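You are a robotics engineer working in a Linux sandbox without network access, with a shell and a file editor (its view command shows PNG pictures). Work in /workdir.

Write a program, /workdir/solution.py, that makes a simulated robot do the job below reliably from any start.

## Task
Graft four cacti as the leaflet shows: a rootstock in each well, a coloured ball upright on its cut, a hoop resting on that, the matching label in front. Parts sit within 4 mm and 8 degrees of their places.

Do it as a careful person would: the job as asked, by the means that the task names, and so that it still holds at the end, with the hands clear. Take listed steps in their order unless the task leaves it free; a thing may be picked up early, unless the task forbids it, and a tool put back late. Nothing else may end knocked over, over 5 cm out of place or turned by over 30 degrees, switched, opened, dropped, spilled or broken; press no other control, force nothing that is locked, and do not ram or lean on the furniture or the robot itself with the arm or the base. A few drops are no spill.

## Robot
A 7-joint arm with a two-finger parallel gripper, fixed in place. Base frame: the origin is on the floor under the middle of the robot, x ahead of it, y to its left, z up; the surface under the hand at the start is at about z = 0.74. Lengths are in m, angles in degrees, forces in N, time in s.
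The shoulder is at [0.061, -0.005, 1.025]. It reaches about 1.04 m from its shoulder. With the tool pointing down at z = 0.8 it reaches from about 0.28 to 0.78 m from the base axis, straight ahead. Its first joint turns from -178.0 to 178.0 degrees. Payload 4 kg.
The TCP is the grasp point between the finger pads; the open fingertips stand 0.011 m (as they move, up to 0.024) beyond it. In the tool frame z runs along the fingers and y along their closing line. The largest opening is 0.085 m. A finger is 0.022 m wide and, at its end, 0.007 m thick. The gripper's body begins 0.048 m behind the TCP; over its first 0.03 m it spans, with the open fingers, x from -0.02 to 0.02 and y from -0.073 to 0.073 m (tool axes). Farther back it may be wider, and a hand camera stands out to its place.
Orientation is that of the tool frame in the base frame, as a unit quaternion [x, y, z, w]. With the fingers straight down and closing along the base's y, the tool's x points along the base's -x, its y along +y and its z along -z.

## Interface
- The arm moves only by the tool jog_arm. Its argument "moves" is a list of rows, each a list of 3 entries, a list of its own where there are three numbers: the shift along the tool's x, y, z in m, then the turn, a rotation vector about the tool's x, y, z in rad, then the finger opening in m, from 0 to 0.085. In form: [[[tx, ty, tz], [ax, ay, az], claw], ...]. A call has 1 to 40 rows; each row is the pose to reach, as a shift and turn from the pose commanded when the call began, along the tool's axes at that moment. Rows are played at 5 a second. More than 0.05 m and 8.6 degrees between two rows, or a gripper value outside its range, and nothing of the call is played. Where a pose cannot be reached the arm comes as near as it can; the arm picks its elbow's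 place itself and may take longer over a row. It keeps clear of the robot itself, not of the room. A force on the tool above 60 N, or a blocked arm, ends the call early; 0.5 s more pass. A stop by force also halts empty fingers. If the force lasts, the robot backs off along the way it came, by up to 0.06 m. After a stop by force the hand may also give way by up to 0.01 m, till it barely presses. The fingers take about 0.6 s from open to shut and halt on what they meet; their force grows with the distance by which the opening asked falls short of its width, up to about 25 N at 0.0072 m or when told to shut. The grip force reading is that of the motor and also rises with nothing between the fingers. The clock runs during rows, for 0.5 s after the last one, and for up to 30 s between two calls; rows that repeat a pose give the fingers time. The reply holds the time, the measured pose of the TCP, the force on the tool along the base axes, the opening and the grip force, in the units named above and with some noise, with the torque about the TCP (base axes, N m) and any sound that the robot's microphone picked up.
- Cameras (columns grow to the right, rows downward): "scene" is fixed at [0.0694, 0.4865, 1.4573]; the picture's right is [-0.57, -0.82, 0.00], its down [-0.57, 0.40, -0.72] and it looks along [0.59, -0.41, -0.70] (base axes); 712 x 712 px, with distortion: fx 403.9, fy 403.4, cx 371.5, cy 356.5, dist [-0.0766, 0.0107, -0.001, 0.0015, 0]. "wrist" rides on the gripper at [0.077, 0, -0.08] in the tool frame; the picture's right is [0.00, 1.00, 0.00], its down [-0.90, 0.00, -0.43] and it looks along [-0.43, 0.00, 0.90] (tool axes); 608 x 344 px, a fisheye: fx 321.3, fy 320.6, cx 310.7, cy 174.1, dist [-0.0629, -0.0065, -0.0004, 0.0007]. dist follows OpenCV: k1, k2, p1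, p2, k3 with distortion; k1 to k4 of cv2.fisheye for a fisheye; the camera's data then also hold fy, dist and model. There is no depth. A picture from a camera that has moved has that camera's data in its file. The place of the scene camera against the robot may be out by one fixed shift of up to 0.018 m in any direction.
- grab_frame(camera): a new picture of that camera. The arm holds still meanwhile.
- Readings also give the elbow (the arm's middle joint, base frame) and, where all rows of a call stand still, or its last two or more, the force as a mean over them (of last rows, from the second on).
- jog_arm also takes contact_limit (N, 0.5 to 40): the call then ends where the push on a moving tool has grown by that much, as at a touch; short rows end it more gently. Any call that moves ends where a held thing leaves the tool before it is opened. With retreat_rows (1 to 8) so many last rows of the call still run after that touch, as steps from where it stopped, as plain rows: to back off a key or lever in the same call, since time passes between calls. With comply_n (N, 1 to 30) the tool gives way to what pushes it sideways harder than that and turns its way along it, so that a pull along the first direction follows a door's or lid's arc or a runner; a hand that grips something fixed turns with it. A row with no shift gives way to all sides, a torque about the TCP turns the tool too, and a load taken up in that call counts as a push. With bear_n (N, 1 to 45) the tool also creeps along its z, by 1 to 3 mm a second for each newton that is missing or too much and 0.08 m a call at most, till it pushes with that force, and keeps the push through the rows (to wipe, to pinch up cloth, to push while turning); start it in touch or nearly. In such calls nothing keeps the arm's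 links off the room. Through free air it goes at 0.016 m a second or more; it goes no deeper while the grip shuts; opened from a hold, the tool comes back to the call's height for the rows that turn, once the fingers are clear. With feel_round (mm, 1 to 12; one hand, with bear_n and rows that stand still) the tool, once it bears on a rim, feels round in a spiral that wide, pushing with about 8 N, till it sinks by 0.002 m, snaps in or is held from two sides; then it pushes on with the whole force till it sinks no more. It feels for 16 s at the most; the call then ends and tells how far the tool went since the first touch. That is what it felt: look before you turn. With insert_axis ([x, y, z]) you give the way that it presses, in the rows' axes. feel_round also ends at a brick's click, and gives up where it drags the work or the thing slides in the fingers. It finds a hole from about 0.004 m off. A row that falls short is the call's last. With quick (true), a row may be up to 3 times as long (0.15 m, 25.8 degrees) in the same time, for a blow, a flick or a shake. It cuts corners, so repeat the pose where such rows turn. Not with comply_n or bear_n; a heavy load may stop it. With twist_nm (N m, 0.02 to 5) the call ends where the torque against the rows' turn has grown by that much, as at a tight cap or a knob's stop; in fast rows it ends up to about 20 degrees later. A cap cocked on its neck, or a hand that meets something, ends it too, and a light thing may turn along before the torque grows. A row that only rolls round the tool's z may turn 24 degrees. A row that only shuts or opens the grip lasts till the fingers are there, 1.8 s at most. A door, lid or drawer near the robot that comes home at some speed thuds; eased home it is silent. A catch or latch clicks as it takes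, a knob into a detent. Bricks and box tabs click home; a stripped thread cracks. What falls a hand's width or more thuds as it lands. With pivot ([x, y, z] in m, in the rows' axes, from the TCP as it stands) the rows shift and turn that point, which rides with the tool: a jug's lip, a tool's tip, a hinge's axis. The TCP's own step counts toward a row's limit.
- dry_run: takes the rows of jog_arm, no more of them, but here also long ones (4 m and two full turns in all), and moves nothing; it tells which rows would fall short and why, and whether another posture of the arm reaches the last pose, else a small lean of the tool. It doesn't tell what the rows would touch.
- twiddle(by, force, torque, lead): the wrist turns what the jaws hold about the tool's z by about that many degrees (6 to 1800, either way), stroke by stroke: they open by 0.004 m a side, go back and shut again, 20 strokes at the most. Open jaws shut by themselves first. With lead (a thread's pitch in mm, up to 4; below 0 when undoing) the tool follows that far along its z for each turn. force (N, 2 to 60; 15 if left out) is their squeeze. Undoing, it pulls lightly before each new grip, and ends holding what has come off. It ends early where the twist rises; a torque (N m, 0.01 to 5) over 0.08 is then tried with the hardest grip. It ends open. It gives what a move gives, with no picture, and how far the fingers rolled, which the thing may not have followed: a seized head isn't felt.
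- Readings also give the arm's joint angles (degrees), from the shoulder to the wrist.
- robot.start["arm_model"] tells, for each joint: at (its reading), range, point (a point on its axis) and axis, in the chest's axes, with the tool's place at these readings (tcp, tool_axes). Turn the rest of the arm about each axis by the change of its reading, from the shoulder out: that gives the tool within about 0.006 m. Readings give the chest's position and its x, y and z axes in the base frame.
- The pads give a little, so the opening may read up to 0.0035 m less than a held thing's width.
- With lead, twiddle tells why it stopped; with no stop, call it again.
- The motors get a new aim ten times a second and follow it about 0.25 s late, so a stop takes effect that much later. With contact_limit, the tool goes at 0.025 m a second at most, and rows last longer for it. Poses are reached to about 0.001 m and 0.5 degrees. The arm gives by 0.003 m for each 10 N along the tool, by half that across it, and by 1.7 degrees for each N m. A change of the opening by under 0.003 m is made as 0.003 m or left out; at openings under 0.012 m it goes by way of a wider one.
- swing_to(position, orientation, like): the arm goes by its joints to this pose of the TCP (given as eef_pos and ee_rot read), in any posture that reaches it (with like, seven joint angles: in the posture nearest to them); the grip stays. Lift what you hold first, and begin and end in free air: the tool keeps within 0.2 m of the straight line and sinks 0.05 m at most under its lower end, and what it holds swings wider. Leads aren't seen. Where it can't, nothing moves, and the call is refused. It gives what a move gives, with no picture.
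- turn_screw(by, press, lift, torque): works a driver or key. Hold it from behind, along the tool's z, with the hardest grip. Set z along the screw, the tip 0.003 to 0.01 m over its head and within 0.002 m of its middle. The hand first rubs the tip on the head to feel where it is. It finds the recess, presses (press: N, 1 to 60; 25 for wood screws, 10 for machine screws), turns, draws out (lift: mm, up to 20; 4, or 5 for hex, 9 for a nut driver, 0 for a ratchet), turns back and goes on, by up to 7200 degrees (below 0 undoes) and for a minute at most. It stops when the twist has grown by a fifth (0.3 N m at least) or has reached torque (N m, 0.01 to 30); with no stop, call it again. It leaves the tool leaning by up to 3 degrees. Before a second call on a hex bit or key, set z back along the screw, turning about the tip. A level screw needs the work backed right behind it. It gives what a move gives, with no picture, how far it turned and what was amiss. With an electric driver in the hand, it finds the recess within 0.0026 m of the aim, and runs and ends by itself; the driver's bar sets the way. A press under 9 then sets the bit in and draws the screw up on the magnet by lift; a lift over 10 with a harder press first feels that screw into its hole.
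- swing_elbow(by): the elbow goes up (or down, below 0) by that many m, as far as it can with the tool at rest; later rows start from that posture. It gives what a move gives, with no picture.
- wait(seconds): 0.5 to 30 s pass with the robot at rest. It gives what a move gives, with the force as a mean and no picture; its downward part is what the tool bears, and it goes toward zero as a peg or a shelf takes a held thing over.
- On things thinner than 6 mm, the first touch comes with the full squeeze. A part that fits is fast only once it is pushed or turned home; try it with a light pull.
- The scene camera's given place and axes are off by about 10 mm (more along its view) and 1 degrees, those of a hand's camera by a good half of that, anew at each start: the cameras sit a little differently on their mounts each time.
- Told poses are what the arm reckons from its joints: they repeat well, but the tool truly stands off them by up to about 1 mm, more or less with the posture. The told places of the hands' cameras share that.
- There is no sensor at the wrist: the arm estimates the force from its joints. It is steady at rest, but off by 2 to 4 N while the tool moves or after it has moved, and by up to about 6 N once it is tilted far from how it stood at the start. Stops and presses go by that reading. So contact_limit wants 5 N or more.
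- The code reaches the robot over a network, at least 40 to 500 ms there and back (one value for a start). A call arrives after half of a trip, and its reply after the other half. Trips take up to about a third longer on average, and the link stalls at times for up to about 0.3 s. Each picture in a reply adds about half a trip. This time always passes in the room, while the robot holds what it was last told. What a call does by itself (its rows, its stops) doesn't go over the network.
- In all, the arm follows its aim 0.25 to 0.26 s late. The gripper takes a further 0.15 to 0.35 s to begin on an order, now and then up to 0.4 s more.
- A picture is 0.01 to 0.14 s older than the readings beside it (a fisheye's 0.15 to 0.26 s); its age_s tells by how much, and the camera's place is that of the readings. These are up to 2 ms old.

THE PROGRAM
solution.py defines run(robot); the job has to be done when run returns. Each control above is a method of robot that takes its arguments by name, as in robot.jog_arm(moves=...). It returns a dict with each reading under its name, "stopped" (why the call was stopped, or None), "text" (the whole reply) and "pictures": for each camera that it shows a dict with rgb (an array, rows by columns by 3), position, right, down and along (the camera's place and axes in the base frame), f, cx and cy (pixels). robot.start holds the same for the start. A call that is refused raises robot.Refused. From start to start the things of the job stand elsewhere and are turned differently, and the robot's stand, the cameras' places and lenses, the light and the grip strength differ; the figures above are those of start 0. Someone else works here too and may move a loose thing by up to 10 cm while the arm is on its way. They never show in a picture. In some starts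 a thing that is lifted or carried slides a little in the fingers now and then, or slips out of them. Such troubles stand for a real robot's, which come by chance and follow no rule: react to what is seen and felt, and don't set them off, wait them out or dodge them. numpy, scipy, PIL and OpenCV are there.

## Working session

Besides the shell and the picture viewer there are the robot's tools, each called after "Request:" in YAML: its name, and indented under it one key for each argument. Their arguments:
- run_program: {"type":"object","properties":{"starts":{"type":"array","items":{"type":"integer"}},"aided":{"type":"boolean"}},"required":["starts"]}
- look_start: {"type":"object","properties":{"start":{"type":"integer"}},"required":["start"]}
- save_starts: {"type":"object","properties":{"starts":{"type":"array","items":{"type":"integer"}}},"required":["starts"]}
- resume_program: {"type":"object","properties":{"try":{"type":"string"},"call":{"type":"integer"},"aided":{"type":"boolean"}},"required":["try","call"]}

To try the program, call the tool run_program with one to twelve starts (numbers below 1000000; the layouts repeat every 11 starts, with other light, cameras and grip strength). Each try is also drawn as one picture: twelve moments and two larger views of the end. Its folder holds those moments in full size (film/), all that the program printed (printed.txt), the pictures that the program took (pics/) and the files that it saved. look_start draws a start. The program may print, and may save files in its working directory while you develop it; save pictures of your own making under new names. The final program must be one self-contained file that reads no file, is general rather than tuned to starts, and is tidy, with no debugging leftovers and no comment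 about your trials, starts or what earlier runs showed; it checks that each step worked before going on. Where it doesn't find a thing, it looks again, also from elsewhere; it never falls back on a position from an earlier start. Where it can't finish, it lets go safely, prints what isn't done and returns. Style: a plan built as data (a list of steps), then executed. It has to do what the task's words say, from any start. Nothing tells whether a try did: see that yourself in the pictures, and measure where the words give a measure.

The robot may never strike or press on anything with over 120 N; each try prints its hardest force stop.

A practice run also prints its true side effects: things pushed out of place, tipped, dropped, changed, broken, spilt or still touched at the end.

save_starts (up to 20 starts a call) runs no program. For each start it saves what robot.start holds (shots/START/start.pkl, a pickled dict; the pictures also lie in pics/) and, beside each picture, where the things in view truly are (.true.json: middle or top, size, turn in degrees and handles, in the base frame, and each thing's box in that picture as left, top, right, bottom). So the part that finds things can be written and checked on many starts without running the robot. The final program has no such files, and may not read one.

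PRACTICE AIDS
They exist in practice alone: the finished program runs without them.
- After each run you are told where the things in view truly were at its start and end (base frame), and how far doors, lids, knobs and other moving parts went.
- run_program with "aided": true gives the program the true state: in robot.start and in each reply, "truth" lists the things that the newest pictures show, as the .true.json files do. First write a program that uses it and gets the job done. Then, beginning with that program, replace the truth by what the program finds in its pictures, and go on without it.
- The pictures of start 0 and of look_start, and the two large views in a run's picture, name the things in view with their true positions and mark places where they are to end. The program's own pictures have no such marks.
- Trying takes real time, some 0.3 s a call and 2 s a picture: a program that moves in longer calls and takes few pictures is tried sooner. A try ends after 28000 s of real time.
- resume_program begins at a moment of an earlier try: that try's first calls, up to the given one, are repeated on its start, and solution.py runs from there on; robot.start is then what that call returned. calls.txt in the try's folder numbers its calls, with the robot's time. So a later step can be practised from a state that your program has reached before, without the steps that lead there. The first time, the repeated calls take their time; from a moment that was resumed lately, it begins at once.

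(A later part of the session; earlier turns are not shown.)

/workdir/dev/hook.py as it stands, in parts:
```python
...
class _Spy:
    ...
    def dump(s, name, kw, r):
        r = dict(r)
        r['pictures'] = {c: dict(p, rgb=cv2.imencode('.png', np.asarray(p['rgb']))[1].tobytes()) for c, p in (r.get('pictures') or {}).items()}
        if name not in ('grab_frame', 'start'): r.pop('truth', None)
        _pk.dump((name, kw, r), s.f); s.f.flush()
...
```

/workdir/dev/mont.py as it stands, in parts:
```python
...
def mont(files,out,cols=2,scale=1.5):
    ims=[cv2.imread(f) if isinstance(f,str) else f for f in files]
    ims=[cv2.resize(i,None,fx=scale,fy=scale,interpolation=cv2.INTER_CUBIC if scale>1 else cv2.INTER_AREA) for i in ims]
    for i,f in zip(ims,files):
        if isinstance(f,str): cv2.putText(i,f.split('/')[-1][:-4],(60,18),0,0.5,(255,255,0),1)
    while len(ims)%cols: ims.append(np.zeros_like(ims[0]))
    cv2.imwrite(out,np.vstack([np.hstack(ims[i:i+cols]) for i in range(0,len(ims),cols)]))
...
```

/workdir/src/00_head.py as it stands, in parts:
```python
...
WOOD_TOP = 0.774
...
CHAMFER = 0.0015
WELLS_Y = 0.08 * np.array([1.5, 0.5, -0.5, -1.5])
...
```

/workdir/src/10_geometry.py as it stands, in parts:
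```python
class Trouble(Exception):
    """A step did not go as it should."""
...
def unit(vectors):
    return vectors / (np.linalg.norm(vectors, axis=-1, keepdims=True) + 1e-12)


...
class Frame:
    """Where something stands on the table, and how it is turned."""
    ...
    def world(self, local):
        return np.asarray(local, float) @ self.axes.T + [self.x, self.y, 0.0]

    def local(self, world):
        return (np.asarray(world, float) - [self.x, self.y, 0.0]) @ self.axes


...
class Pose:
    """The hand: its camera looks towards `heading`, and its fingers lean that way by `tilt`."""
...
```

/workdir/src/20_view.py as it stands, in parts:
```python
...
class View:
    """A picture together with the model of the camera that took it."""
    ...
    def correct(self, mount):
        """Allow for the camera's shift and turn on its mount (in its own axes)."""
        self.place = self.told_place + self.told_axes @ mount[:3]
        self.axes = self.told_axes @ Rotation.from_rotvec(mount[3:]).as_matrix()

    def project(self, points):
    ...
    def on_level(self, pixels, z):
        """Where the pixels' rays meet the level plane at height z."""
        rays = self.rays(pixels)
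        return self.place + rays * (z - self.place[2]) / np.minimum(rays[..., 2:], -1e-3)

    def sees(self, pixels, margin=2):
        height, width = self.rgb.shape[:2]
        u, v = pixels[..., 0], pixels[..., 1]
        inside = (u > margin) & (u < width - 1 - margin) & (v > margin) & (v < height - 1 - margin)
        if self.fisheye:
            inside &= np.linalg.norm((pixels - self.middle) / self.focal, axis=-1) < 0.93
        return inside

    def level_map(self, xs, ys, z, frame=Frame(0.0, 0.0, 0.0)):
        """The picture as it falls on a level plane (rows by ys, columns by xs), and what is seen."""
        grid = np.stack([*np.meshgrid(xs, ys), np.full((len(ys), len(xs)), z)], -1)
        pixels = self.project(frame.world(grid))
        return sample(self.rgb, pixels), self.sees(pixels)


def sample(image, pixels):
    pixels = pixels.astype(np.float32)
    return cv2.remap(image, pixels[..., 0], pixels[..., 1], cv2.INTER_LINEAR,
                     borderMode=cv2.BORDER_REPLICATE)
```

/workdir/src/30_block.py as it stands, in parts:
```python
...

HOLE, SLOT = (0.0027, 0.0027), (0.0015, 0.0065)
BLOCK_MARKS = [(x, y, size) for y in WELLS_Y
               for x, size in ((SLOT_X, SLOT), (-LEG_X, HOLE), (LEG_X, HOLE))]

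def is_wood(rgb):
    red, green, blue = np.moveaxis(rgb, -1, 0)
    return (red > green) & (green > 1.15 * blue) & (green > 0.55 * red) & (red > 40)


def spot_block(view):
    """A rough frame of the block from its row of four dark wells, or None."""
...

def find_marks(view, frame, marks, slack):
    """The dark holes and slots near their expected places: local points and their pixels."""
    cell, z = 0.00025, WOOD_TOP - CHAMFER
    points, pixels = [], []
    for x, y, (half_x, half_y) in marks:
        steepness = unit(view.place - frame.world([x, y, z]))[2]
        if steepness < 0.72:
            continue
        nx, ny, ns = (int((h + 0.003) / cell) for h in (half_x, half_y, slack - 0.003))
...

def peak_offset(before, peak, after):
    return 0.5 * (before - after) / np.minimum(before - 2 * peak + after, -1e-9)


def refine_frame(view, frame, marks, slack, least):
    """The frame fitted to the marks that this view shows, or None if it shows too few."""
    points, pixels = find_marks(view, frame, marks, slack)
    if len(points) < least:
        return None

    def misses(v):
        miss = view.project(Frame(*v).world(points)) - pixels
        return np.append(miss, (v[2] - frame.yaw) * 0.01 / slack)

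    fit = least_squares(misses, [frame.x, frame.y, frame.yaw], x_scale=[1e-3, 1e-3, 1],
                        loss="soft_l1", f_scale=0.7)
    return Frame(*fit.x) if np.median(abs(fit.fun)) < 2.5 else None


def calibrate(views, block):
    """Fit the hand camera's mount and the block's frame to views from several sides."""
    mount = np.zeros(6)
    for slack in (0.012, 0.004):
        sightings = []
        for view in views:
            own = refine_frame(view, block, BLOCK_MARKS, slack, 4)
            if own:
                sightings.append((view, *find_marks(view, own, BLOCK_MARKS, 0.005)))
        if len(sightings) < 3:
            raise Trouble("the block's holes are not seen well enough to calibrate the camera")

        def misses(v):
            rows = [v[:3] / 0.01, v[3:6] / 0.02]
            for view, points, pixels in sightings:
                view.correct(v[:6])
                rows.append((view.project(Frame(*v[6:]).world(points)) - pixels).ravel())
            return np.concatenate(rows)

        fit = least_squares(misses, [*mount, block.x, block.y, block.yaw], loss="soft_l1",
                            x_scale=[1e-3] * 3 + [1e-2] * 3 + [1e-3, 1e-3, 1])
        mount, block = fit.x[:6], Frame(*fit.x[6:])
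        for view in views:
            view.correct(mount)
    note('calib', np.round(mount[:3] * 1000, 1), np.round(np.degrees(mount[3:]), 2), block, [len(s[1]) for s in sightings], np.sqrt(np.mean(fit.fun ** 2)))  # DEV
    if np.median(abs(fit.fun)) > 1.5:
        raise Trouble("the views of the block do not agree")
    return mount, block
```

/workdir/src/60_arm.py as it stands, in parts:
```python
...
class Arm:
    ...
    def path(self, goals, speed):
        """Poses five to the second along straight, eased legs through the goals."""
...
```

```bash
cd /workdir && for f in dev/hook.py dev/collect.py dev/mont.py; do echo "=== $f"; cat $f; done; ls runs; ls runs/008_start1 runs/008_start1/pics; ls shots/0 shots/0/pics
```

```text
=== dev/hook.py

# ---- development hook
import pickle as _pk, traceback as _tb
_out = []
def note(*a):
    if not _out: _out.append(open('out.txt', 'w'))
    with np.printoptions(precision=4, suppress=True, linewidth=200):
        print(*[round(float(x), 4) if isinstance(x, (float, np.floating)) else x for x in a], file=_out[0], flush=True)
Frame.__repr__ = lambda s: 'F(%.4f %.4f %.2f)' % (s.x, s.y, s.yaw)
Pose.__repr__ = lambda s: 'P(%.4f %.4f %.4f h%.1f t%.1f)' % (*s.place, s.heading, s.tilt)
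class _Spy:
    def __init__(s, robot):
        s.r = robot; s.start = robot.start; s.Refused = robot.Refused; s.n = 0
        s.f = open('log.pkl', 'wb'); s.dump('start', {}, robot.start); s.calls = open('moves.txt', 'w')
    def dump(s, name, kw, r):
        r = dict(r)
        r['pictures'] = {c: dict(p, rgb=cv2.imencode('.png', np.asarray(p['rgb']))[1].tobytes()) for c, p in (r.get('pictures') or {}).items()}
        if name not in ('grab_frame', 'start'): r.pop('truth', None)
        _pk.dump((name, kw, r), s.f); s.f.flush()
    def __getattr__(s, name):
        def call(**kw):
            r = getattr(s.r, name)(**kw); s.n += 1; s.dump(name, kw, r)
            if name == 'grab_frame':
                _Spy.truth = r.get('truth'); note('  [pic %d]' % s.n)
            elif 'eef_pos' in r:
                print(s.n, name, r['clock'], r['eef_pos'], r['joint angles'], r['wrist_force'], r['opening'], r['grasp_force'], r.get('heard', ''), (r['stopped'] or '')[:60], file=s.calls, flush=True)
                if r.get('heard') or (r['stopped'] and 'as was asked' not in r['stopped']): note('  [call %d]' % s.n, r.get('heard'), r['stopped'])
            return r
        return call
_Spy.truth = None
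def truly(name, near):
    T = [t for t in (_Spy.truth or []) if name in t['name']]
    if not T: return ''
    t = min(T, key=lambda t: np.linalg.norm(np.array(t['centre']) - near))
    return 'TRUE-est %s yaw %s tilt %s' % (np.round((np.array(t['centre']) - near) * 1000, 1), t['yaw'], t['tilt'])
_run = run
def run(robot):
    try: _run(_Spy(robot))
    except Exception: note(_tb.format_exc()); raise
=== dev/collect.py
def run(robot):
    arm = Arm(robot)
    block = spot_block(View(robot.start['pictures']['scene']))
    def look(x, y, z, h, t=0):
        arm.move(Pose(block.world([x, y, z]), block.yaw + h, t))
        return View(robot.grab_frame(camera='wrist')['pictures']['wrist'])
    arm.swing(Pose(block.world([-0.02, 0, 1.0]), block.yaw + 20))
    v = View(robot.grab_frame(camera='wrist')['pictures']['wrist'])
    block = spot_block(v); note(block)
    block = refine_frame(v, block, BLOCK_MARKS, 0.012, 6); note(block)
    views = [v, look(-0.02, 0, 0.87, 90), look(-0.05, 0, 0.86, 180), look(-0.02, -0.04, 0.88, 270, 10), look(0.0, 0, 0.86, 15, 5)]
    mount, block = calibrate(views, block)
    look(0.10, 0, 0.98, 10, 25)
    look(-0.02, -0.33, 0.98, 0, 10)
    look(-0.05, -0.33, 0.94, 0, 20)
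    look(-0.05, 0.25, 1.0, 60)
    look(0.05, 0.28, 1.0, 80)
    look(-0.1, 0.3, 0.95, 100)
    arm.move(arm.pose, opening=0.03); arm.move(arm.pose); robot.grab_frame(camera='wrist')
=== dev/mont.py
import sys,cv2,numpy as np,glob
def mont(files,out,cols=2,scale=1.5):
    ims=[cv2.imread(f) if isinstance(f,str) else f for f in files]
    ims=[cv2.resize(i,None,fx=scale,fy=scale,interpolation=cv2.INTER_CUBIC if scale>1 else cv2.INTER_AREA) for i in ims]
    for i,f in zip(ims,files):
        if isinstance(f,str): cv2.putText(i,f.split('/')[-1][:-4],(60,18),0,0.5,(255,255,0),1)
    while len(ims)%cols: ims.append(np.zeros_like(ims[0]))
    cv2.imwrite(out,np.vstack([np.hstack(ims[i:i+cols]) for i in range(0,len(ims),cols)]))
if __name__=='__main__':
    mont(sys.argv[4:],sys.argv[1],int(sys.argv[2]),float(sys.argv[3]))
002_start2
003_start0
004_start0
005_start0
006_start0
007_start17
008_start1
008_start10
008_start11
008_start2
008_start3
008_start4
008_start5
008_start7
008_start8
008_start9
runs/008_start1:
calls.txt
film
film.png
log.pkl
moves.txt
out.txt
pics
printed.txt
solution.py

runs/008_start1/pics:
000_scene.json
000_scene.png
000_wrist.json
000_wrist.png
003_wrist.json
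003_wrist.png
006_wrist.json
006_wrist.png
008_wrist.json
008_wrist.png
011_wrist.json
011_wrist.png
014_wrist.json
014_wrist.png
016_wrist.json
016_wrist.png
019_wrist.json
019_wrist.png
021_wrist.json
021_wrist.png
024_wrist.json
024_wrist.png
026_wrist.json
026_wrist.png
028_wrist.json
028_wrist.png
032_wrist.json
032_wrist.png
shots/0:
pics
start.pkl

shots/0/pics:
000_scene.json
000_scene.png
000_scene.true.json
000_wrist.json
000_wrist.png
000_wrist.true.json
```

```bash
cd /workdir && python3 dev/mont.py v/m1.png 3 1.0 runs/008_start1/pics/0{03,06,08,11,14,16,19,21,24,26,28,32}_wrist.png; for s in 1 2 3 5 7 8 9 10; do ls runs/008_start$s/pics/*wrist.png | sed -n 7p; done; ls runs/007_start17/pics/*wrist.png | sed -n 7p
```

```text
runs/008_start1/pics/016_wrist.png
runs/008_start2/pics/016_wrist.png
runs/008_start3/pics/016_wrist.png
runs/008_start5/pics/016_wrist.png
runs/008_start7/pics/016_wrist.png
runs/008_start8/pics/016_wrist.png
runs/008_start9/pics/016_wrist.png
runs/008_start10/pics/016_wrist.png
runs/007_start17/pics/017_wrist.png
```

View /workdir/v/m1.png

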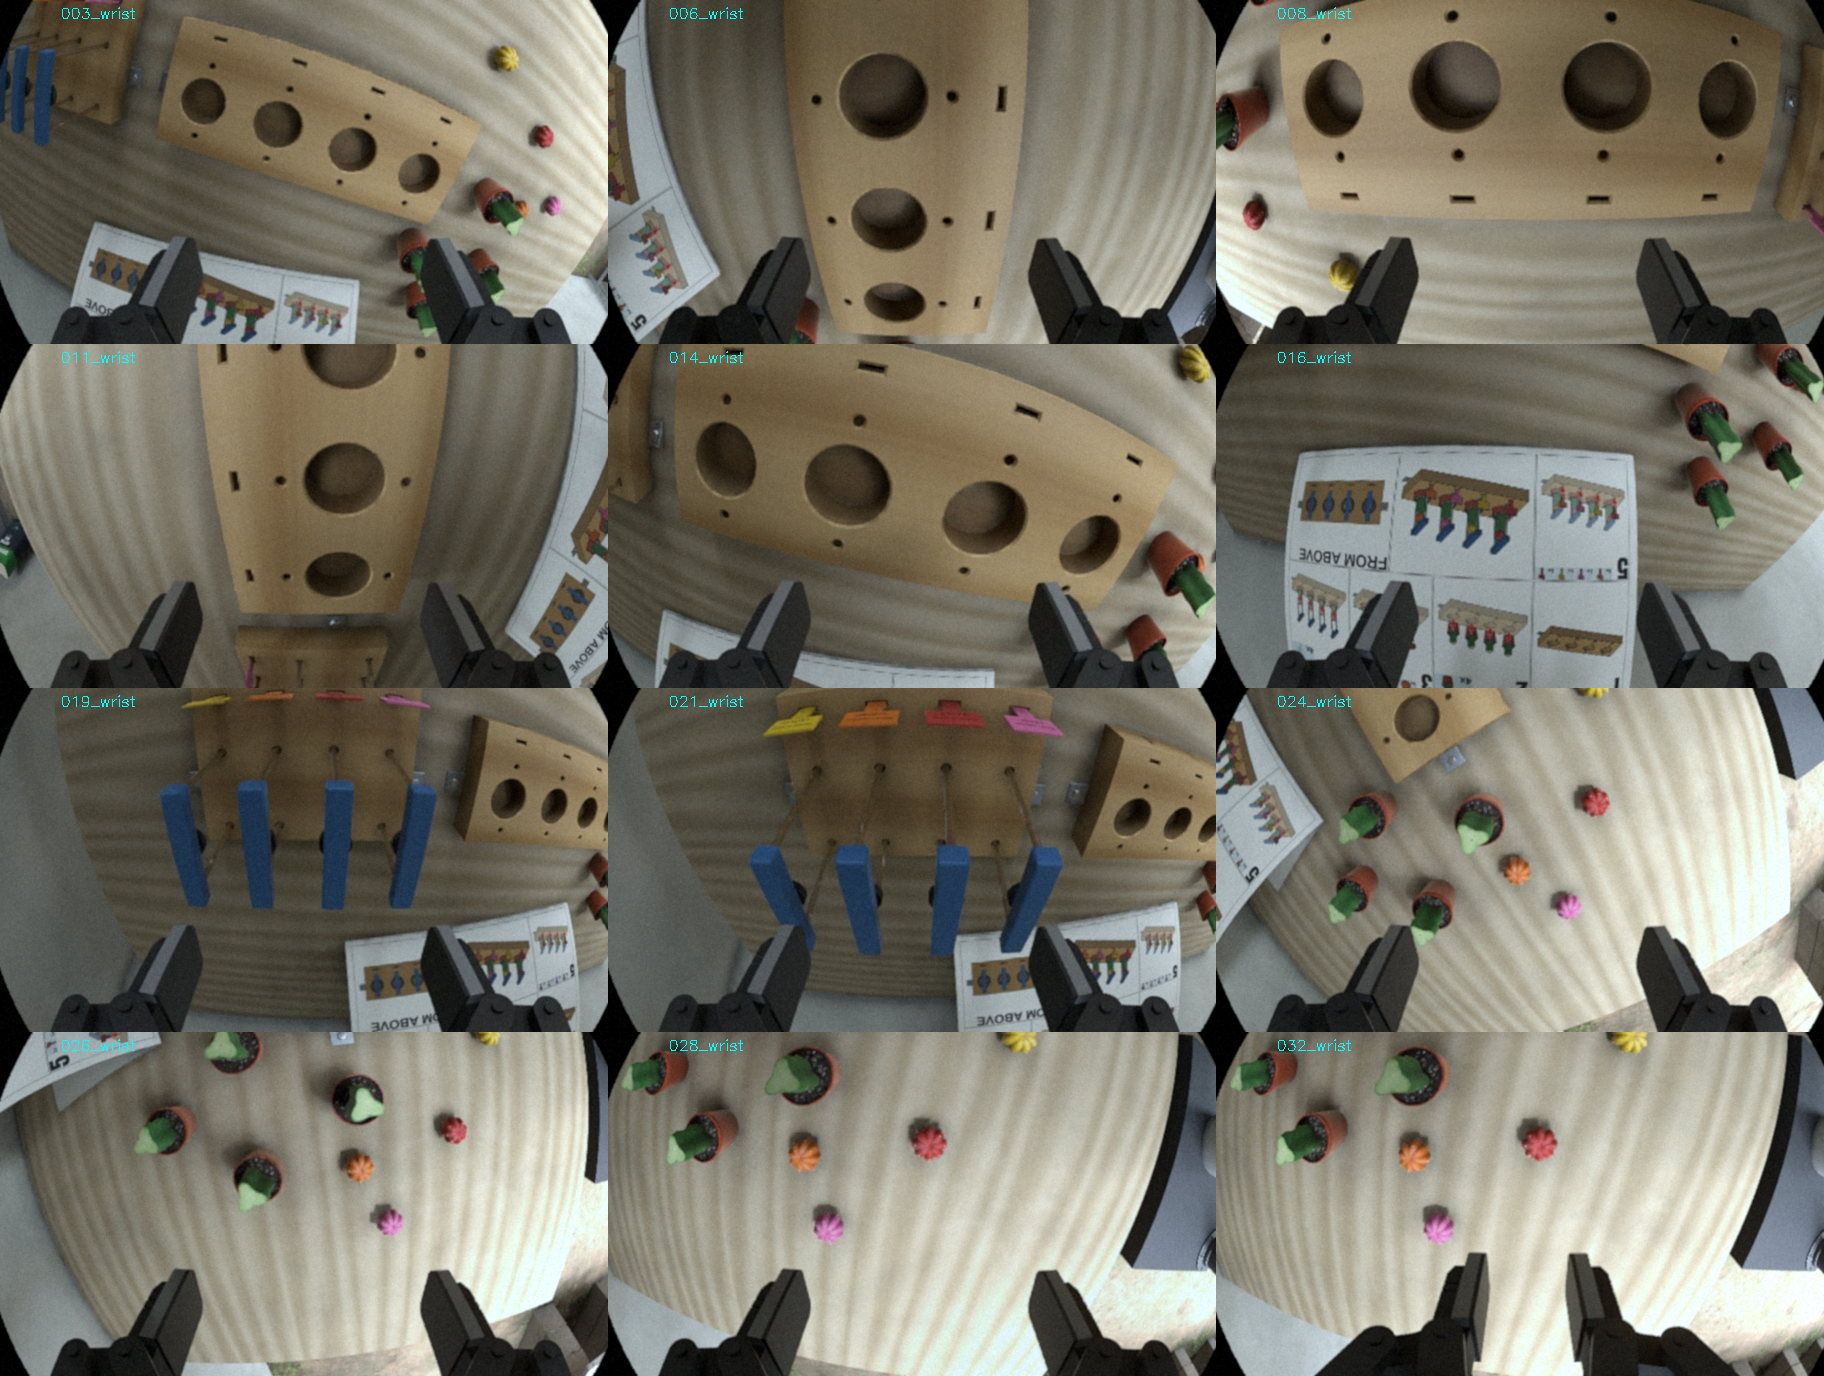

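View /workdir/start0/pics/000_scene.png

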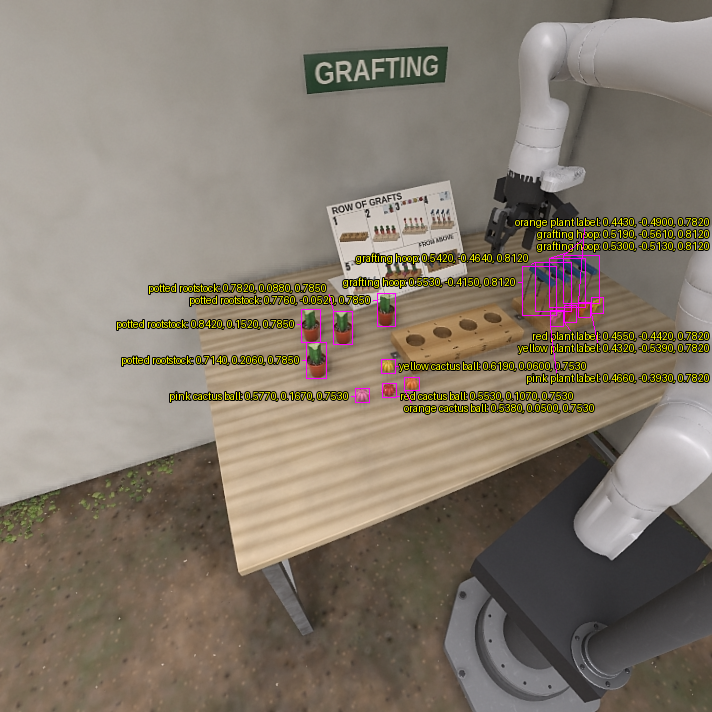

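```bash
cd /workdir && cat > dev/tmp.py <<'E'
import cv2,numpy as np,sys
sys.path.insert(0,'dev')
from mont import mont
fs=['runs/008_start%d/pics/016_wrist.png'%s for s in (1,2,3,5,7,8,9,10)]+['runs/007_start17/pics/017_wrist.png']
ims=[]
for f in fs:
    i=cv2.imread(f)[::-1,::-1][70:260,120:560]
    i=np.clip(i*(230/np.percentile(i,95)),0,255).astype(np.uint8)
    ims.append(i)
mont(ims,'v/m2.png',3,1.4)
E
python3 dev/tmp.py
```

```text
(no output)
```

View /workdir/v/m2.png

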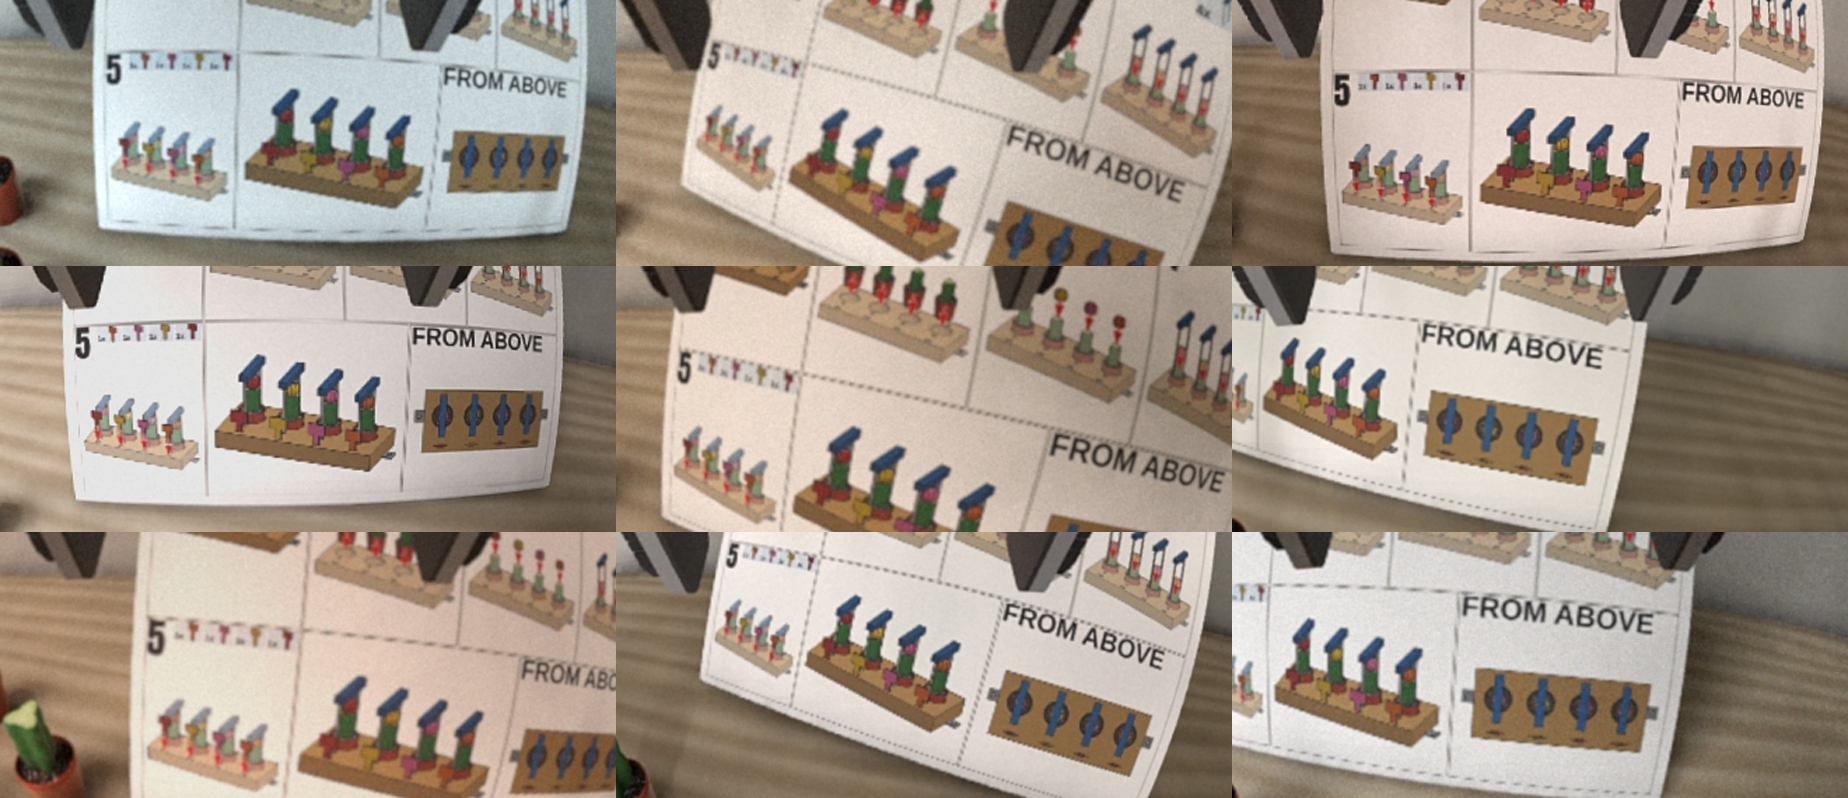

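```bash
cd /workdir && cat > dev/lib.py <<'E'
import glob,pickle,sys,os,json
import numpy as np, cv2
sys.path.insert(0,'/workdir/dev')
from mont import mont
np.set_printoptions(precision=4,suppress=True,linewidth=200)
def note(*a):
    if VERB[0]: print(*a)
VERB=[True]
for f in sorted(glob.glob('/workdir/src/*.py')):
    exec(compile(open(f).read(),f,'exec'),globals())
Frame.__repr__ = lambda s: 'F(%.4f %.4f %.2f)' % (s.x, s.y, s.yaw)
Pose.__repr__ = lambda s: 'P(%.4f %.4f %.4f h%.1f t%.1f)' % (*s.place, s.heading, s.tilt)
def load(run):
    out=[]
    with open('/workdir/runs/%s/log.pkl'%run,'rb') as f:
        while True:
            try: n,kw,r=pickle.load(f)
            except EOFError: break
            for c,p in r.get('pictures',{}).items():
                p['rgb']=cv2.imdecode(np.frombuffer(p['rgb'],np.uint8),1)
            out.append((n,kw,r))
    return out
def pics(run):
    L=load(run); out=[]; last=L[0][2]
    for i,(n,kw,r) in enumerate(L):
        if 'eef_pos' in r: last=r
        if n=='grab_frame' and 'wrist' in r['pictures']:
            out.append(dict(i=i,pic=r['pictures']['wrist'],reading=last,truth=r.get('truth')))
    return L,out
def bgr(rgb): return np.clip(rgb,0,255).astype(np.uint8)[...,::-1].copy()
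E
cat > dev/tmp.py <<'E'
exec(open('/workdir/dev/lib.py').read())
L,P=pics('008_start4')
print(open('runs/008_start4/out.txt').read()[:600])
mont([bgr(p['pic']['rgb']) for p in P]+[bgr(load('008_start11')[0][2]['pictures']['wrist']['rgb'])],'v/m1.png',3,1.0)
print(P[0]['truth'][:3])
print(set(t['name'] for p in P for t in p['truth']))
E
python3 dev/tmp.py
```

```text
  [pic 3]
F(0.6060 0.0050 6.00)
F(0.6062 0.0052 6.60)
  [pic 5]
  [pic 7]
  [pic 9]
  [pic 11]
Traceback (most recent call last):
  File "solution.py", line 446, in run
    try: _run(_Spy(robot))
         ~~~~^^^^^^^^^^^^^
  File "solution.py", line 401, in run
    mount, block = calibrate(views, block)
                   ~~~~~~~~~^^^^^^^^^^^^^^
  File "solution.py", line 254, in calibrate
    raise Trouble("the block's holes are not seen well enough to calibrate the camera")
<run_path>.Trouble: the block's holes are not seen well enough to calibrate the camera


[{'name': 'potted rootstock', 'centre': [0.602, 0.267, 0.785], 'size': [0.05, 0.05, 0.09], 'yaw': -17.0, 'tilt': 0, 'foot_top_z': [0.74, 0.83]}, {'name': 'red cactus ball', 'centre': [0.488, 0.351, 0.753], 'size': [0.03, 0.03, 0.026], 'yaw': -81.0, 'tilt': 0, 'foot_top_z': [0.74, 0.766]}, {'name': 'grafting hoop', 'centre': [0.645, -0.247, 0.812], 'size': [0.092, 0.022, 0.136], 'yaw': 7.0, 'tilt': 2, 'foot_top_z': [0.744, 0.88]}]
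{'red plant label', 'potted rootstock', 'yellow cactus ball', 'grafting hoop', 'pink cactus ball', 'orange plant label', 'pink plant label', 'yellow plant label', 'orange cactus ball', 'red cactus ball'}
```

View /workdir/v/m1.png

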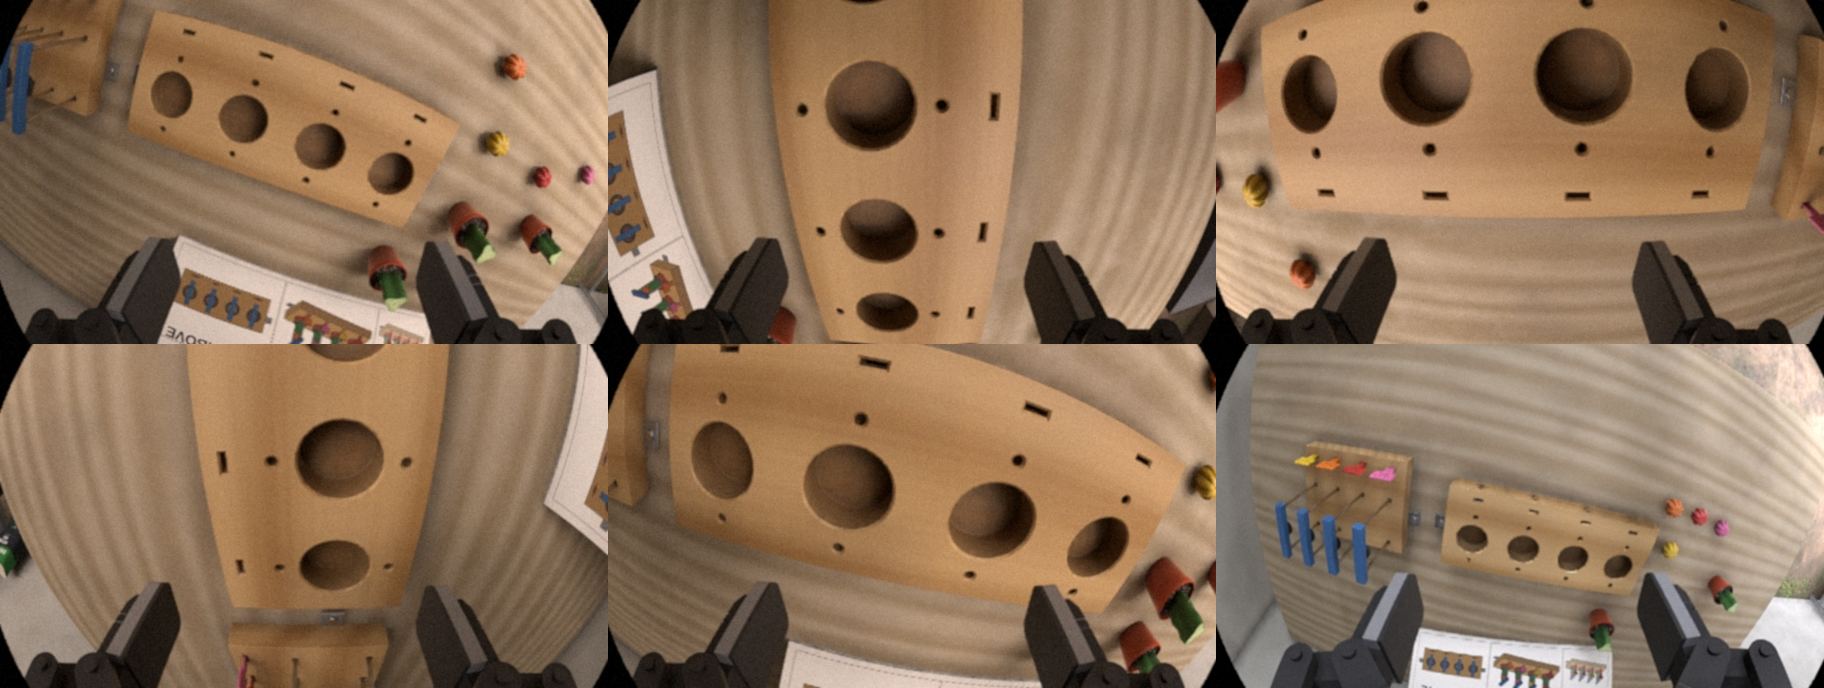

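```bash
cd /workdir && python3 - <<'E'
s=open('src/30_block.py').read()
a=s.index('def find_marks'); b=s.index('def peak_offset')
s=s[:a]+'''def mark_likeness(view, frame, mark, reach):
    """How well a dark mark in clear wood fits at each shift of up to `reach` cells."""
    x, y, (half_x, half_y) = mark
    nx, ny = (int((half + 0.003) / MARK_CELL) for half in (half_x, half_y))
    gx, gy = np.meshgrid(*(np.arange(-n, n + 1) * MARK_CELL for n in (nx, ny)))
    around = np.hypot(gx, gy) > half_x if half_x == half_y else (abs(gx) > half_x) | (abs(gy) > half_y)
    pattern = cv2.GaussianBlur(around.astype(np.float32), (0, 0), 2.0)
    xs, ys = (np.arange(-n - reach, n + reach + 1) * MARK_CELL for n in (nx, ny))
    rgb, seen = view.level_map(x + xs, y + ys, MARK_LEVEL, frame)
    likeness = cv2.matchTemplate(rgb[..., 0] + rgb[..., 1], pattern, cv2.TM_CCOEFF_NORMED)
    rim = (pattern > 0.99).astype(np.float32)
    clear = cv2.matchTemplate((is_wood(rgb) & seen).astype(np.float32), rim / rim.sum(), cv2.TM_CCORR)
    return likeness, clear > 0.95


def find_marks(view, frame, marks, slack):
    """The holes and slots that show within `slack` of their places: local points and pixels."""
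    reach, near = int(slack / MARK_CELL), 10
    marks = [m for m in marks if unit(view.place - frame.world([*m[:2], MARK_LEVEL]))[2] > 0.7]
    maps = [mark_likeness(view, frame, mark, reach) for mark in marks]
    together = np.zeros((2 * reach + 1,) * 2, np.float32)
    for likeness, clear in maps:
        together += (likeness.clip(0) * clear) ** 2
    common = cv2.minMaxLoc(cv2.GaussianBlur(together, (0, 0), 3.0))[3]
    window = cv2.circle(np.zeros(together.shape, np.uint8), common, near, 1, -1)
    points, pixels = [], []
    for (x, y, _), (likeness, clear) in zip(marks, maps):
        _, best, _, (i, j) = cv2.minMaxLoc(likeness, window)
        if best > 0.65 and clear[j, i] and 0 < min(i, j) and max(i, j) < 2 * reach:
            dx = (i - reach + peak_offset(*likeness[j, i - 1:i + 2])) * MARK_CELL
            dy = (j - reach + peak_offset(*likeness[j - 1:j + 2, i])) * MARK_CELL
            points.append([x, y, MARK_LEVEL])
            pixels.append(view.project(frame.world([x + dx, y + dy, MARK_LEVEL])))
    return np.reshape(points, (-1, 3)), np.reshape(pixels, (-1, 2))


'''+s[b:]
s=s.replace('''    return 0.5 * (before - after) / np.minimum(before - 2 * peak + after, -1e-9)''','''    return np.clip(0.5 * (before - after) / np.minimum(before - 2 * peak + after, -1e-9), -1, 1)''')
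s=s.replace('''HOLE, SLOT = ''','''MARK_CELL = 0.00025
MARK_LEVEL = WOOD_TOP - CHAMFER
HOLE, SLOT = ''')
s=s.replace("for slack in (0.012, 0.004):","for slack in (0.032, 0.004):")
open('src/30_block.py','w').write(s)
E
cat > dev/tmp.py <<'E'
exec(open('/workdir/dev/lib.py').read())
import time
res={}
for run in ['008_start%d'%s for s in (1,2,3,4,5,7,8,9,10)]+['007_start17']:
    L,P=pics(run); t=time.time()
    V=[View(p['pic']) for p in P[:5]]
    b=spot_block(V[0]); b=refine_frame(V[0],b,BLOCK_MARKS,0.012,6)
    res[run]=calibrate(V,b); print(run,round(time.time()-t,1))
pickle.dump({k:(m,(b.x,b.y,b.yaw)) for k,(m,b) in res.items()},open('dev/cal.pkl','wb'))
E
python3 dev/tmp.py
```

```text
calib [-0.5 -2.2  6.5] [ 0.07 -0.05 -0.16] F(0.5779 -0.1921 -1.36) [12, 6, 12, 3, 10] 0.4297076655860973
008_start1 1.2
calib [-3.4  0.5 -0.6] [-0.79  0.29 -0.18] F(0.4079 -0.4663 -54.60) [12, 6, 10, 5, 11] 0.4162417259586723
008_start2 1.1
calib [-2.6 -2.9  2.1] [-0.89 -0.03  0.34] F(0.5797 -0.1222 -11.15) [12, 6, 10, 4, 11] 0.4117597337268891
008_start3 1.2Traceback (most recent call last):
  File "/workdir/dev/tmp.py", line 8, in <module>
    res[run]=calibrate(V,b); print(run,round(time.time()-t,1))
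             ~~~~~~~~~^^^^^
  File "/workdir/src/30_block.py", line 102, in calibrate
    own = refine_frame(view, block, BLOCK_MARKS, slack, 4)
  File "/workdir/src/30_block.py", line 83, in refine_frame
    points, pixels = find_marks(view, frame, marks, slack)
                     ~~~~~~~~~~^^^^^^^^^^^^^^^^^^^^^^^^^^^
  File "/workdir/src/30_block.py", line 59, in find_marks
    marks = [m for m in marks if unit(view.place - frame.world([*m[:2], MARK_LEVEL]))[2] > 0.7]
                                                   ^^^^^^^^^^^
AttributeError: 'NoneType' object has no attribute 'world'
```

```bash
cd /workdir && cat > dev/tmp.py <<'E'
exec(open('/workdir/dev/lib.py').read())
B={0:(0.6103,-0.160,-13),1:(0.578,-0.192,-1.3),2:(0.408,-0.466,-54.7),3:(0.580,-0.122,-11.2),4:(0.606,0.005,6.6),5:(0.572,-0.172,-0.3),6:(0.599,-0.142,4.5),7:(0.629,-0.005,3.9),8:(0.569,-0.167,-9.1),9:(0.585,-0.121,-10.5),10:(0.581,-0.165,-3.9)}
for s in range(20):
    S=pickle.load(open('shots/%d/start.pkl'%s,'rb')); b=Frame(*B[s%11]); o=[]
    for c in ('wrist','scene'):
        v=View(S['pictures'][c])
        px=v.project(b.world([[[x,y,WOOD_TOP] for x in np.arange(-.06,.04,.01)] for y in (-.08,0,.08)]))
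        rgb=sample(v.rgb,px)[v.sees(px)]
        m=np.median(rgb,0) if len(rgb) else np.ones(3)
        f=spot_block(v)
        o.append('%s g/r %.2f b/g %.2f %s'%(m.round(),m[1]/m[0],m[2]/m[1],'None' if f is None else np.round([(f.x-b.x)*1e3,(f.y-b.y)*1e3,f.yaw-b.yaw])))
    print(s,' | '.join(o))
E
python3 dev/tmp.py
```

```text
0 [184. 147. 102.] g/r 0.80 b/g 0.69 [-1.  3.  1.] | [163. 130.  89.] g/r 0.80 b/g 0.68 [-4.  6.  1.]
1 [123. 114.  80.] g/r 0.93 b/g 0.70 None | [154. 123.  82.] g/r 0.80 b/g 0.67 [ -5. -13.  -1.]
2 [182. 143.  99.] g/r 0.79 b/g 0.69 None | [162. 129.  97.] g/r 0.80 b/g 0.75 [-6.  9.  1.]
3 [115.  84.  55.] g/r 0.73 b/g 0.65 [-10.  -2.   3.] | [113.  83.  53.] g/r 0.73 b/g 0.64 [-10.  10.   1.]
4 [145. 110.  70.] g/r 0.76 b/g 0.64 None | [146. 113.  76.] g/r 0.77 b/g 0.67 [-12.  18.   1.]
5 [144. 135. 128.] g/r 0.94 b/g 0.95 None | [172. 134.  93.] g/r 0.78 b/g 0.69 [ -5. -33.   0.]
6 [230. 176. 120.] g/r 0.76 b/g 0.68 None | [164. 122.  77.] g/r 0.75 b/g 0.63 [ 7. -9. -0.]
7 [152. 112.  75.] g/r 0.74 b/g 0.67 None | [157. 114.  70.] g/r 0.72 b/g 0.62 [-23.   4.   0.]
8 [164. 132.  93.] g/r 0.81 b/g 0.70 None | [104.  78.  51.] g/r 0.75 b/g 0.66 [-17. -32.  -1.]
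9 [203. 149.  99.] g/r 0.73 b/g 0.66 [ 0. -6.  0.] | [201. 149.  96.] g/r 0.74 b/g 0.64 [3. 0. 0.]
10 [130. 103.  71.] g/r 0.79 b/g 0.69 None | [107.  84.  56.] g/r 0.79 b/g 0.67 [ 7.  5. -0.]
11 [174. 142. 102.] g/r 0.81 b/g 0.72 [-7.  3. -1.] | [80. 61. 44.] g/r 0.76 b/g 0.71 None
12 [204. 156. 115.] g/r 0.76 b/g 0.74 [ 1. -1. -1.] | [194. 152. 111.] g/r 0.78 b/g 0.73 [-14.   2.  -1.]
13 [210. 162. 110.] g/r 0.77 b/g 0.68 [-3.  0.  1.] | [182. 151. 113.] g/r 0.83 b/g 0.75 [-3. 15.  1.]
14 [139. 106.  72.] g/r 0.76 b/g 0.69 [ -4. -11.  -1.] | [76. 51. 32.] g/r 0.67 b/g 0.63 [17. 40. -1.]
15 [223. 178. 122.] g/r 0.80 b/g 0.68 [-3. 12. -1.] | [179. 135.  95.] g/r 0.76 b/g 0.70 [-6.  6. -1.]
16 [171. 132.  85.] g/r 0.77 b/g 0.65 [-11.   0.   0.] | [145. 111.  71.] g/r 0.77 b/g 0.64 [43.  9.  0.]
17 [145. 116.  82.] g/r 0.80 b/g 0.70 [ 4. -6. -0.] | [138. 105.  67.] g/r 0.76 b/g 0.64 [ 31. -27.  -0.]
18 [161. 122.  81.] g/r 0.76 b/g 0.66 [4. 4. 0.] | [140. 103.  64.] g/r 0.73 b/g 0.62 [ 19. -23.   0.]
19 [171. 132.  89.] g/r 0.77 b/g 0.68 [-8.  1. -1.] | [153. 120.  87.] g/r 0.79 b/g 0.72 [10. 31. -1.]
```

```bash
cd /workdir && cat > dev/tmp.py <<'E'
exec(open('/workdir/dev/lib.py').read())
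L,P=pics('008_start4')
V=[View(p['pic']) for p in P[:5]]
b=spot_block(V[0]); print(b)
for m in BLOCK_MARKS:
    l,c=mark_likeness(V[0],b,m,48); _,best,_,(i,j)=cv2.minMaxLoc(l); print(m[:2],round(best,2),i-48,j-48,c[j,i])
print(find_marks(V[0],b,BLOCK_MARKS,0.012)[0].shape)
E
python3 dev/tmp.py
```

```text
F(0.6060 0.0050 6.00)
(-0.066, np.float64(0.12)) 0.91 -13 21 True
(-0.038, np.float64(0.12)) 0.9 -7 22 True
(0.038, np.float64(0.12)) 0.91 9 28 True
(-0.066, np.float64(0.04)) 0.93 -8 4 True
(-0.038, np.float64(0.04)) 0.92 -2 6 True
(0.038, np.float64(0.04)) 0.9 14 11 True
(-0.066, np.float64(-0.04)) 0.94 -3 -10 True
(-0.038, np.float64(-0.04)) 0.89 3 -11 True
(0.038, np.float64(-0.04)) 0.94 19 -5 True
(-0.066, np.float64(-0.12)) 0.92 3 -28 True
(-0.038, np.float64(-0.12)) 0.91 8 -26 True
(0.038, np.float64(-0.12)) 0.9 24 -23 True
(5, 3)
```

```bash
cd /workdir && python3 - <<'E'
s=open('src/30_block.py').read()
a=s.index('def mark_likeness')
s=s[:a]+'''def peak_offset(before, peak, after):
    return np.clip(0.5 * (before - after) / np.minimum(before - 2 * peak + after, -1e-9), -1, 1)


def find_mark(view, block, mark, slack):
    """The pixel of a dark hole or slot in clear wood within `slack` of its place, or None."""
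    x, y, (half_x, half_y) = mark
    if unit(view.place - block.world([x, y, MARK_LEVEL]))[2] < 0.7:
        return None
    cell = 0.00025
    nx, ny, reach = (int(length / cell) for length in (half_x + 0.003, half_y + 0.003, slack))
    gx, gy = np.meshgrid(np.arange(-nx, nx + 1) * cell, np.arange(-ny, ny + 1) * cell)
    around = np.linalg.norm([gx / half_x, gy / half_y], 2 if half_x == half_y else np.inf, 0) > 1
    pattern = cv2.GaussianBlur(around.astype(np.float32), (0, 0), 2.0)
    rim = (pattern > 0.99).astype(np.float32)
    xs, ys = (np.arange(-n - reach, n + reach + 1) * cell for n in (nx, ny))
    rgb, seen = view.level_map(x + xs, y + ys, MARK_LEVEL, block)
    match = cv2.matchTemplate(rgb[..., 0] + rgb[..., 1], pattern, cv2.TM_CCOEFF_NORMED)
    clear = cv2.matchTemplate(np.float32(is_wood(rgb) & seen), rim / rim.sum(), cv2.TM_CCORR)
    _, best, _, (i, j) = cv2.minMaxLoc(match)
    if best < 0.75 or clear[j, i] < 0.95 or min(i, j) == 0 or max(i, j) == 2 * reach:
        return None
    dx = (i - reach + peak_offset(*match[j, i - 1:i + 2])) * cell
    dy = (j - reach + peak_offset(*match[j - 1:j + 2, i])) * cell
    return view.project(block.world([x + dx, y + dy, MARK_LEVEL]))


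def find_marks(view, block, slack):
    """The block's holes and slots that the view shows: points in its frame, and their pixels."""
    found = [([*mark[:2], MARK_LEVEL], find_mark(view, block, mark, slack)) for mark in MARKS]
    found = [[*point, *pixel] for point, pixel in found if pixel is not None]
    return np.hsplit(np.reshape(found, (-1, 5)), [3])


def refine_block(view, block, slack, least):
    """The block's frame as this view shows it, or None if it shows too few of its marks."""
    points, pixels = find_marks(view, block, slack)
    if len(points) < least:
        return None

    def misses(v):
        miss = view.project(Frame(*v).world(points)) - pixels
        return np.append(miss, (v[2] - block.yaw) * 0.01 / slack)

    fit = least_squares(misses, [block.x, block.y, block.yaw], x_scale=[1e-3, 1e-3, 1],
                        loss="soft_l1", f_scale=0.7)
    return Frame(*fit.x)


def calibrate(views, block):
    """Fit the hand camera's mount and the block's frame to views from several sides."""
    mount = np.zeros(6)
    for slack in (0.03, 0.004):
        sightings = [(view, *find_marks(view, block, slack)) for view in views]
        if sum(len(points) >= 4 for _, points, _ in sightings) < 3:
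            raise Trouble("the block's holes are not seen well enough to calibrate the camera")

        def misses(v):
            rows = [v[:3] / 0.01, v[3:6] / 0.02]
            for view, points, pixels in sightings:
                view.correct(v[:6])
                rows.append((view.project(Frame(*v[6:]).world(points)) - pixels).ravel())
            return np.concatenate(rows)

        fit = least_squares(misses, [*mount, block.x, block.y, block.yaw], loss="soft_l1",
                            x_scale=[1e-3] * 3 + [1e-2] * 3 + [1e-3, 1e-3, 1])
        mount, block = fit.x[:6], Frame(*fit.x[6:])
        for view in views:
            view.correct(mount)
    note('calib', np.round(mount[:3] * 1000, 1), np.round(np.degrees(mount[3:]), 2), block, [len(s[1]) for s in sightings], np.sqrt(np.mean(fit.fun ** 2)))  # DEV
    if np.median(abs(fit.fun)) > 1.5:
        raise Trouble("the views of the block do not agree")
    return mount, block
'''
s=s.replace('MARK_CELL = 0.00025\n','').replace('''BLOCK_MARKS = [(x, y, size) for y in WELLS_Y
               for''','''MARKS = [(x, y, size) for y in WELLS_Y
         for''')
open('src/30_block.py','w').write(s)
E
cat > dev/tmp.py <<'E'
exec(open('/workdir/dev/lib.py').read())
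import time
res={}; E={}
for run in ['008_start%d'%s for s in (1,2,3,4,5,7,8,9,10)]+['007_start17']:
    L,P=pics(run); t=time.time()
    V=[View(p['pic']) for p in P[:5]]
    b=spot_block(V[0]); b=refine_block(V[0],b,0.015,6)
    m,b=res[run]=calibrate(V,b)
    o=[]
    for k,v in enumerate(V):
        pts,px=find_marks(v,b,0.004); e=(b.local(v.on_level(px,MARK_LEVEL))-pts)[:,:2]*1e3
        o.append(e.mean(0).round(2))
        for p,ee in zip(pts,e): E.setdefault((round(p[0],3),round(p[1],3)),[]).append(ee)
    print('   ',*o)
for k in sorted(E): print(k,np.mean(E[k],0).round(2),np.std(E[k],0).round(2))
pickle.dump({k:(m,(b.x,b.y,b.yaw)) for k,(m,b) in res.items()},open('dev/cal.pkl','wb'))
E
python3 dev/tmp.py | sed 's/np.float64//g'
```

```text
calib [-0.4 -2.2  6.6] [ 0.09 -0.07 -0.08] F(0.5779 -0.1921 -1.45) [12, 6, 12, 4, 10] 0.46301736432580304
    [-0.19 -0.03] [ 0.19 -0.09] [0.05 0.06] [-0.15 -1.41] [-0.03  0.21]
calib [-3.4  0.5 -0.6] [-0.79  0.29 -0.18] F(0.4079 -0.4663 -54.60) [12, 6, 10, 5, 11] 0.4173968676415262
    [-0.24 -0.11] [-0.13  0.13] [0.08 0.21] [ 0.26 -0.55] [ 0.1  -0.01]
calib [-2.6 -2.9  2.1] [-0.89 -0.03  0.34] F(0.5797 -0.1222 -11.15) [12, 6, 10, 4, 11] 0.4109161724586102
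    [-0.3  -0.08] [-0.15  0.25] [0.11 0.21] [ 0.15 -0.71] [ 0.11 -0.01]
calib [ 3.3 -0.7 16.3] [ 0.08  0.58 -0.87] F(0.6061 0.0126 7.87) [12, 6, 9, 6, 9] 0.4017744285158533
    [-0.22 -0.1 ] [0.19 0.16] [ 0.09 -0.14] [-0.3  -0.39] [0.03 0.23]
calib [ 0.7 -5.8  1.4] [-0.22  0.59  0.63] F(0.5717 -0.1722 -0.48) [12, 6, 12, 3, 10] 0.2813295762477688
    [-0.   -0.04] [-0.01 -0.37] [-0.08  0.03] [-0.13  0.07] [0.16 0.14]
calib [-4.  -6.1 -6. ] [-0.28  0.07  0.68] F(0.6293 -0.0052 3.89) [12, 6, 12, 6, 11] 0.3455464490690274
    [ 0.04 -0.2 ] [-0.26  0.25] [ 0.06 -0.18] [-0.17  0.28] [0.12 0.03]
calib [-1.6 -0.5  5.5] [-0.24 -0.73  0.54] F(0.5693 -0.1673 -9.24) [12, 6, 10, 4, 11] 0.2330657015721663
    [-0.04 -0.06] [-0.07  0.06] [ 0.04 -0.04] [-0.03 -0.04] [0.06 0.01]
calib [ 1.3 -2.2  6.2] [-0.17  0.65 -0.32] F(0.5847 -0.1214 -10.33) [12, 6, 12, 4, 10] 0.41630491946115117
    [-0.07 -0.25] [-0.16  0.26] [0.14 0.03] [ 0.13 -0.93] [-0.1   0.08]
calib [-1.1  0.3  2.3] [ 0.14 -0.35  0.21] F(0.5812 -0.1656 -4.25) [12, 6, 12, 4, 10] 0.22762150478474336
    [-0.11  0.06] [0.16 0.11] [ 0.02 -0.04] [-0.27 -0.11] [0.02 0.06]
calib [ 3.1 -4.4 10. ] [ 0.07 -0.01  0.09] F(0.5992 -0.1427 3.89) [12, 6, 12, 3, 10] 0.49144697221289446
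    [ 0.02 -0.12] [ 0.11 -0.25] [ 0.04 -0.08] [-0.3  -0.42] [0.12 0.39]
((-0.066), (-0.12)) [-0.03  0.05] [0.22 0.29]
((-0.066), (-0.04)) [ 0.02 -0.04] [0.18 0.32]
((-0.066), (0.04)) [-0.05  0.  ] [0.18 0.26]
((-0.066), (0.12)) [-0.12  0.1 ] [0.25 0.35]
((-0.038), (-0.12)) [-0.13 -0.1 ] [0.24 0.5 ]
((-0.038), (-0.04)) [-0.06 -0.04] [0.18 0.31]
((-0.038), (0.04)) [-0.01 -0.04] [0.2  0.22]
((-0.038), (0.12)) [-0.01  0.02] [0.21 0.36]
((0.038), (-0.12)) [ 0.15 -0.07] [0.37 0.36]
((0.038), (-0.04)) [ 0.04 -0.11] [0.27 0.39]
((0.038), (0.04)) [0.05 0.05] [0.23 0.34]
((0.038), (0.12)) [-0.02 -0.24] [0.15 0.36]
```

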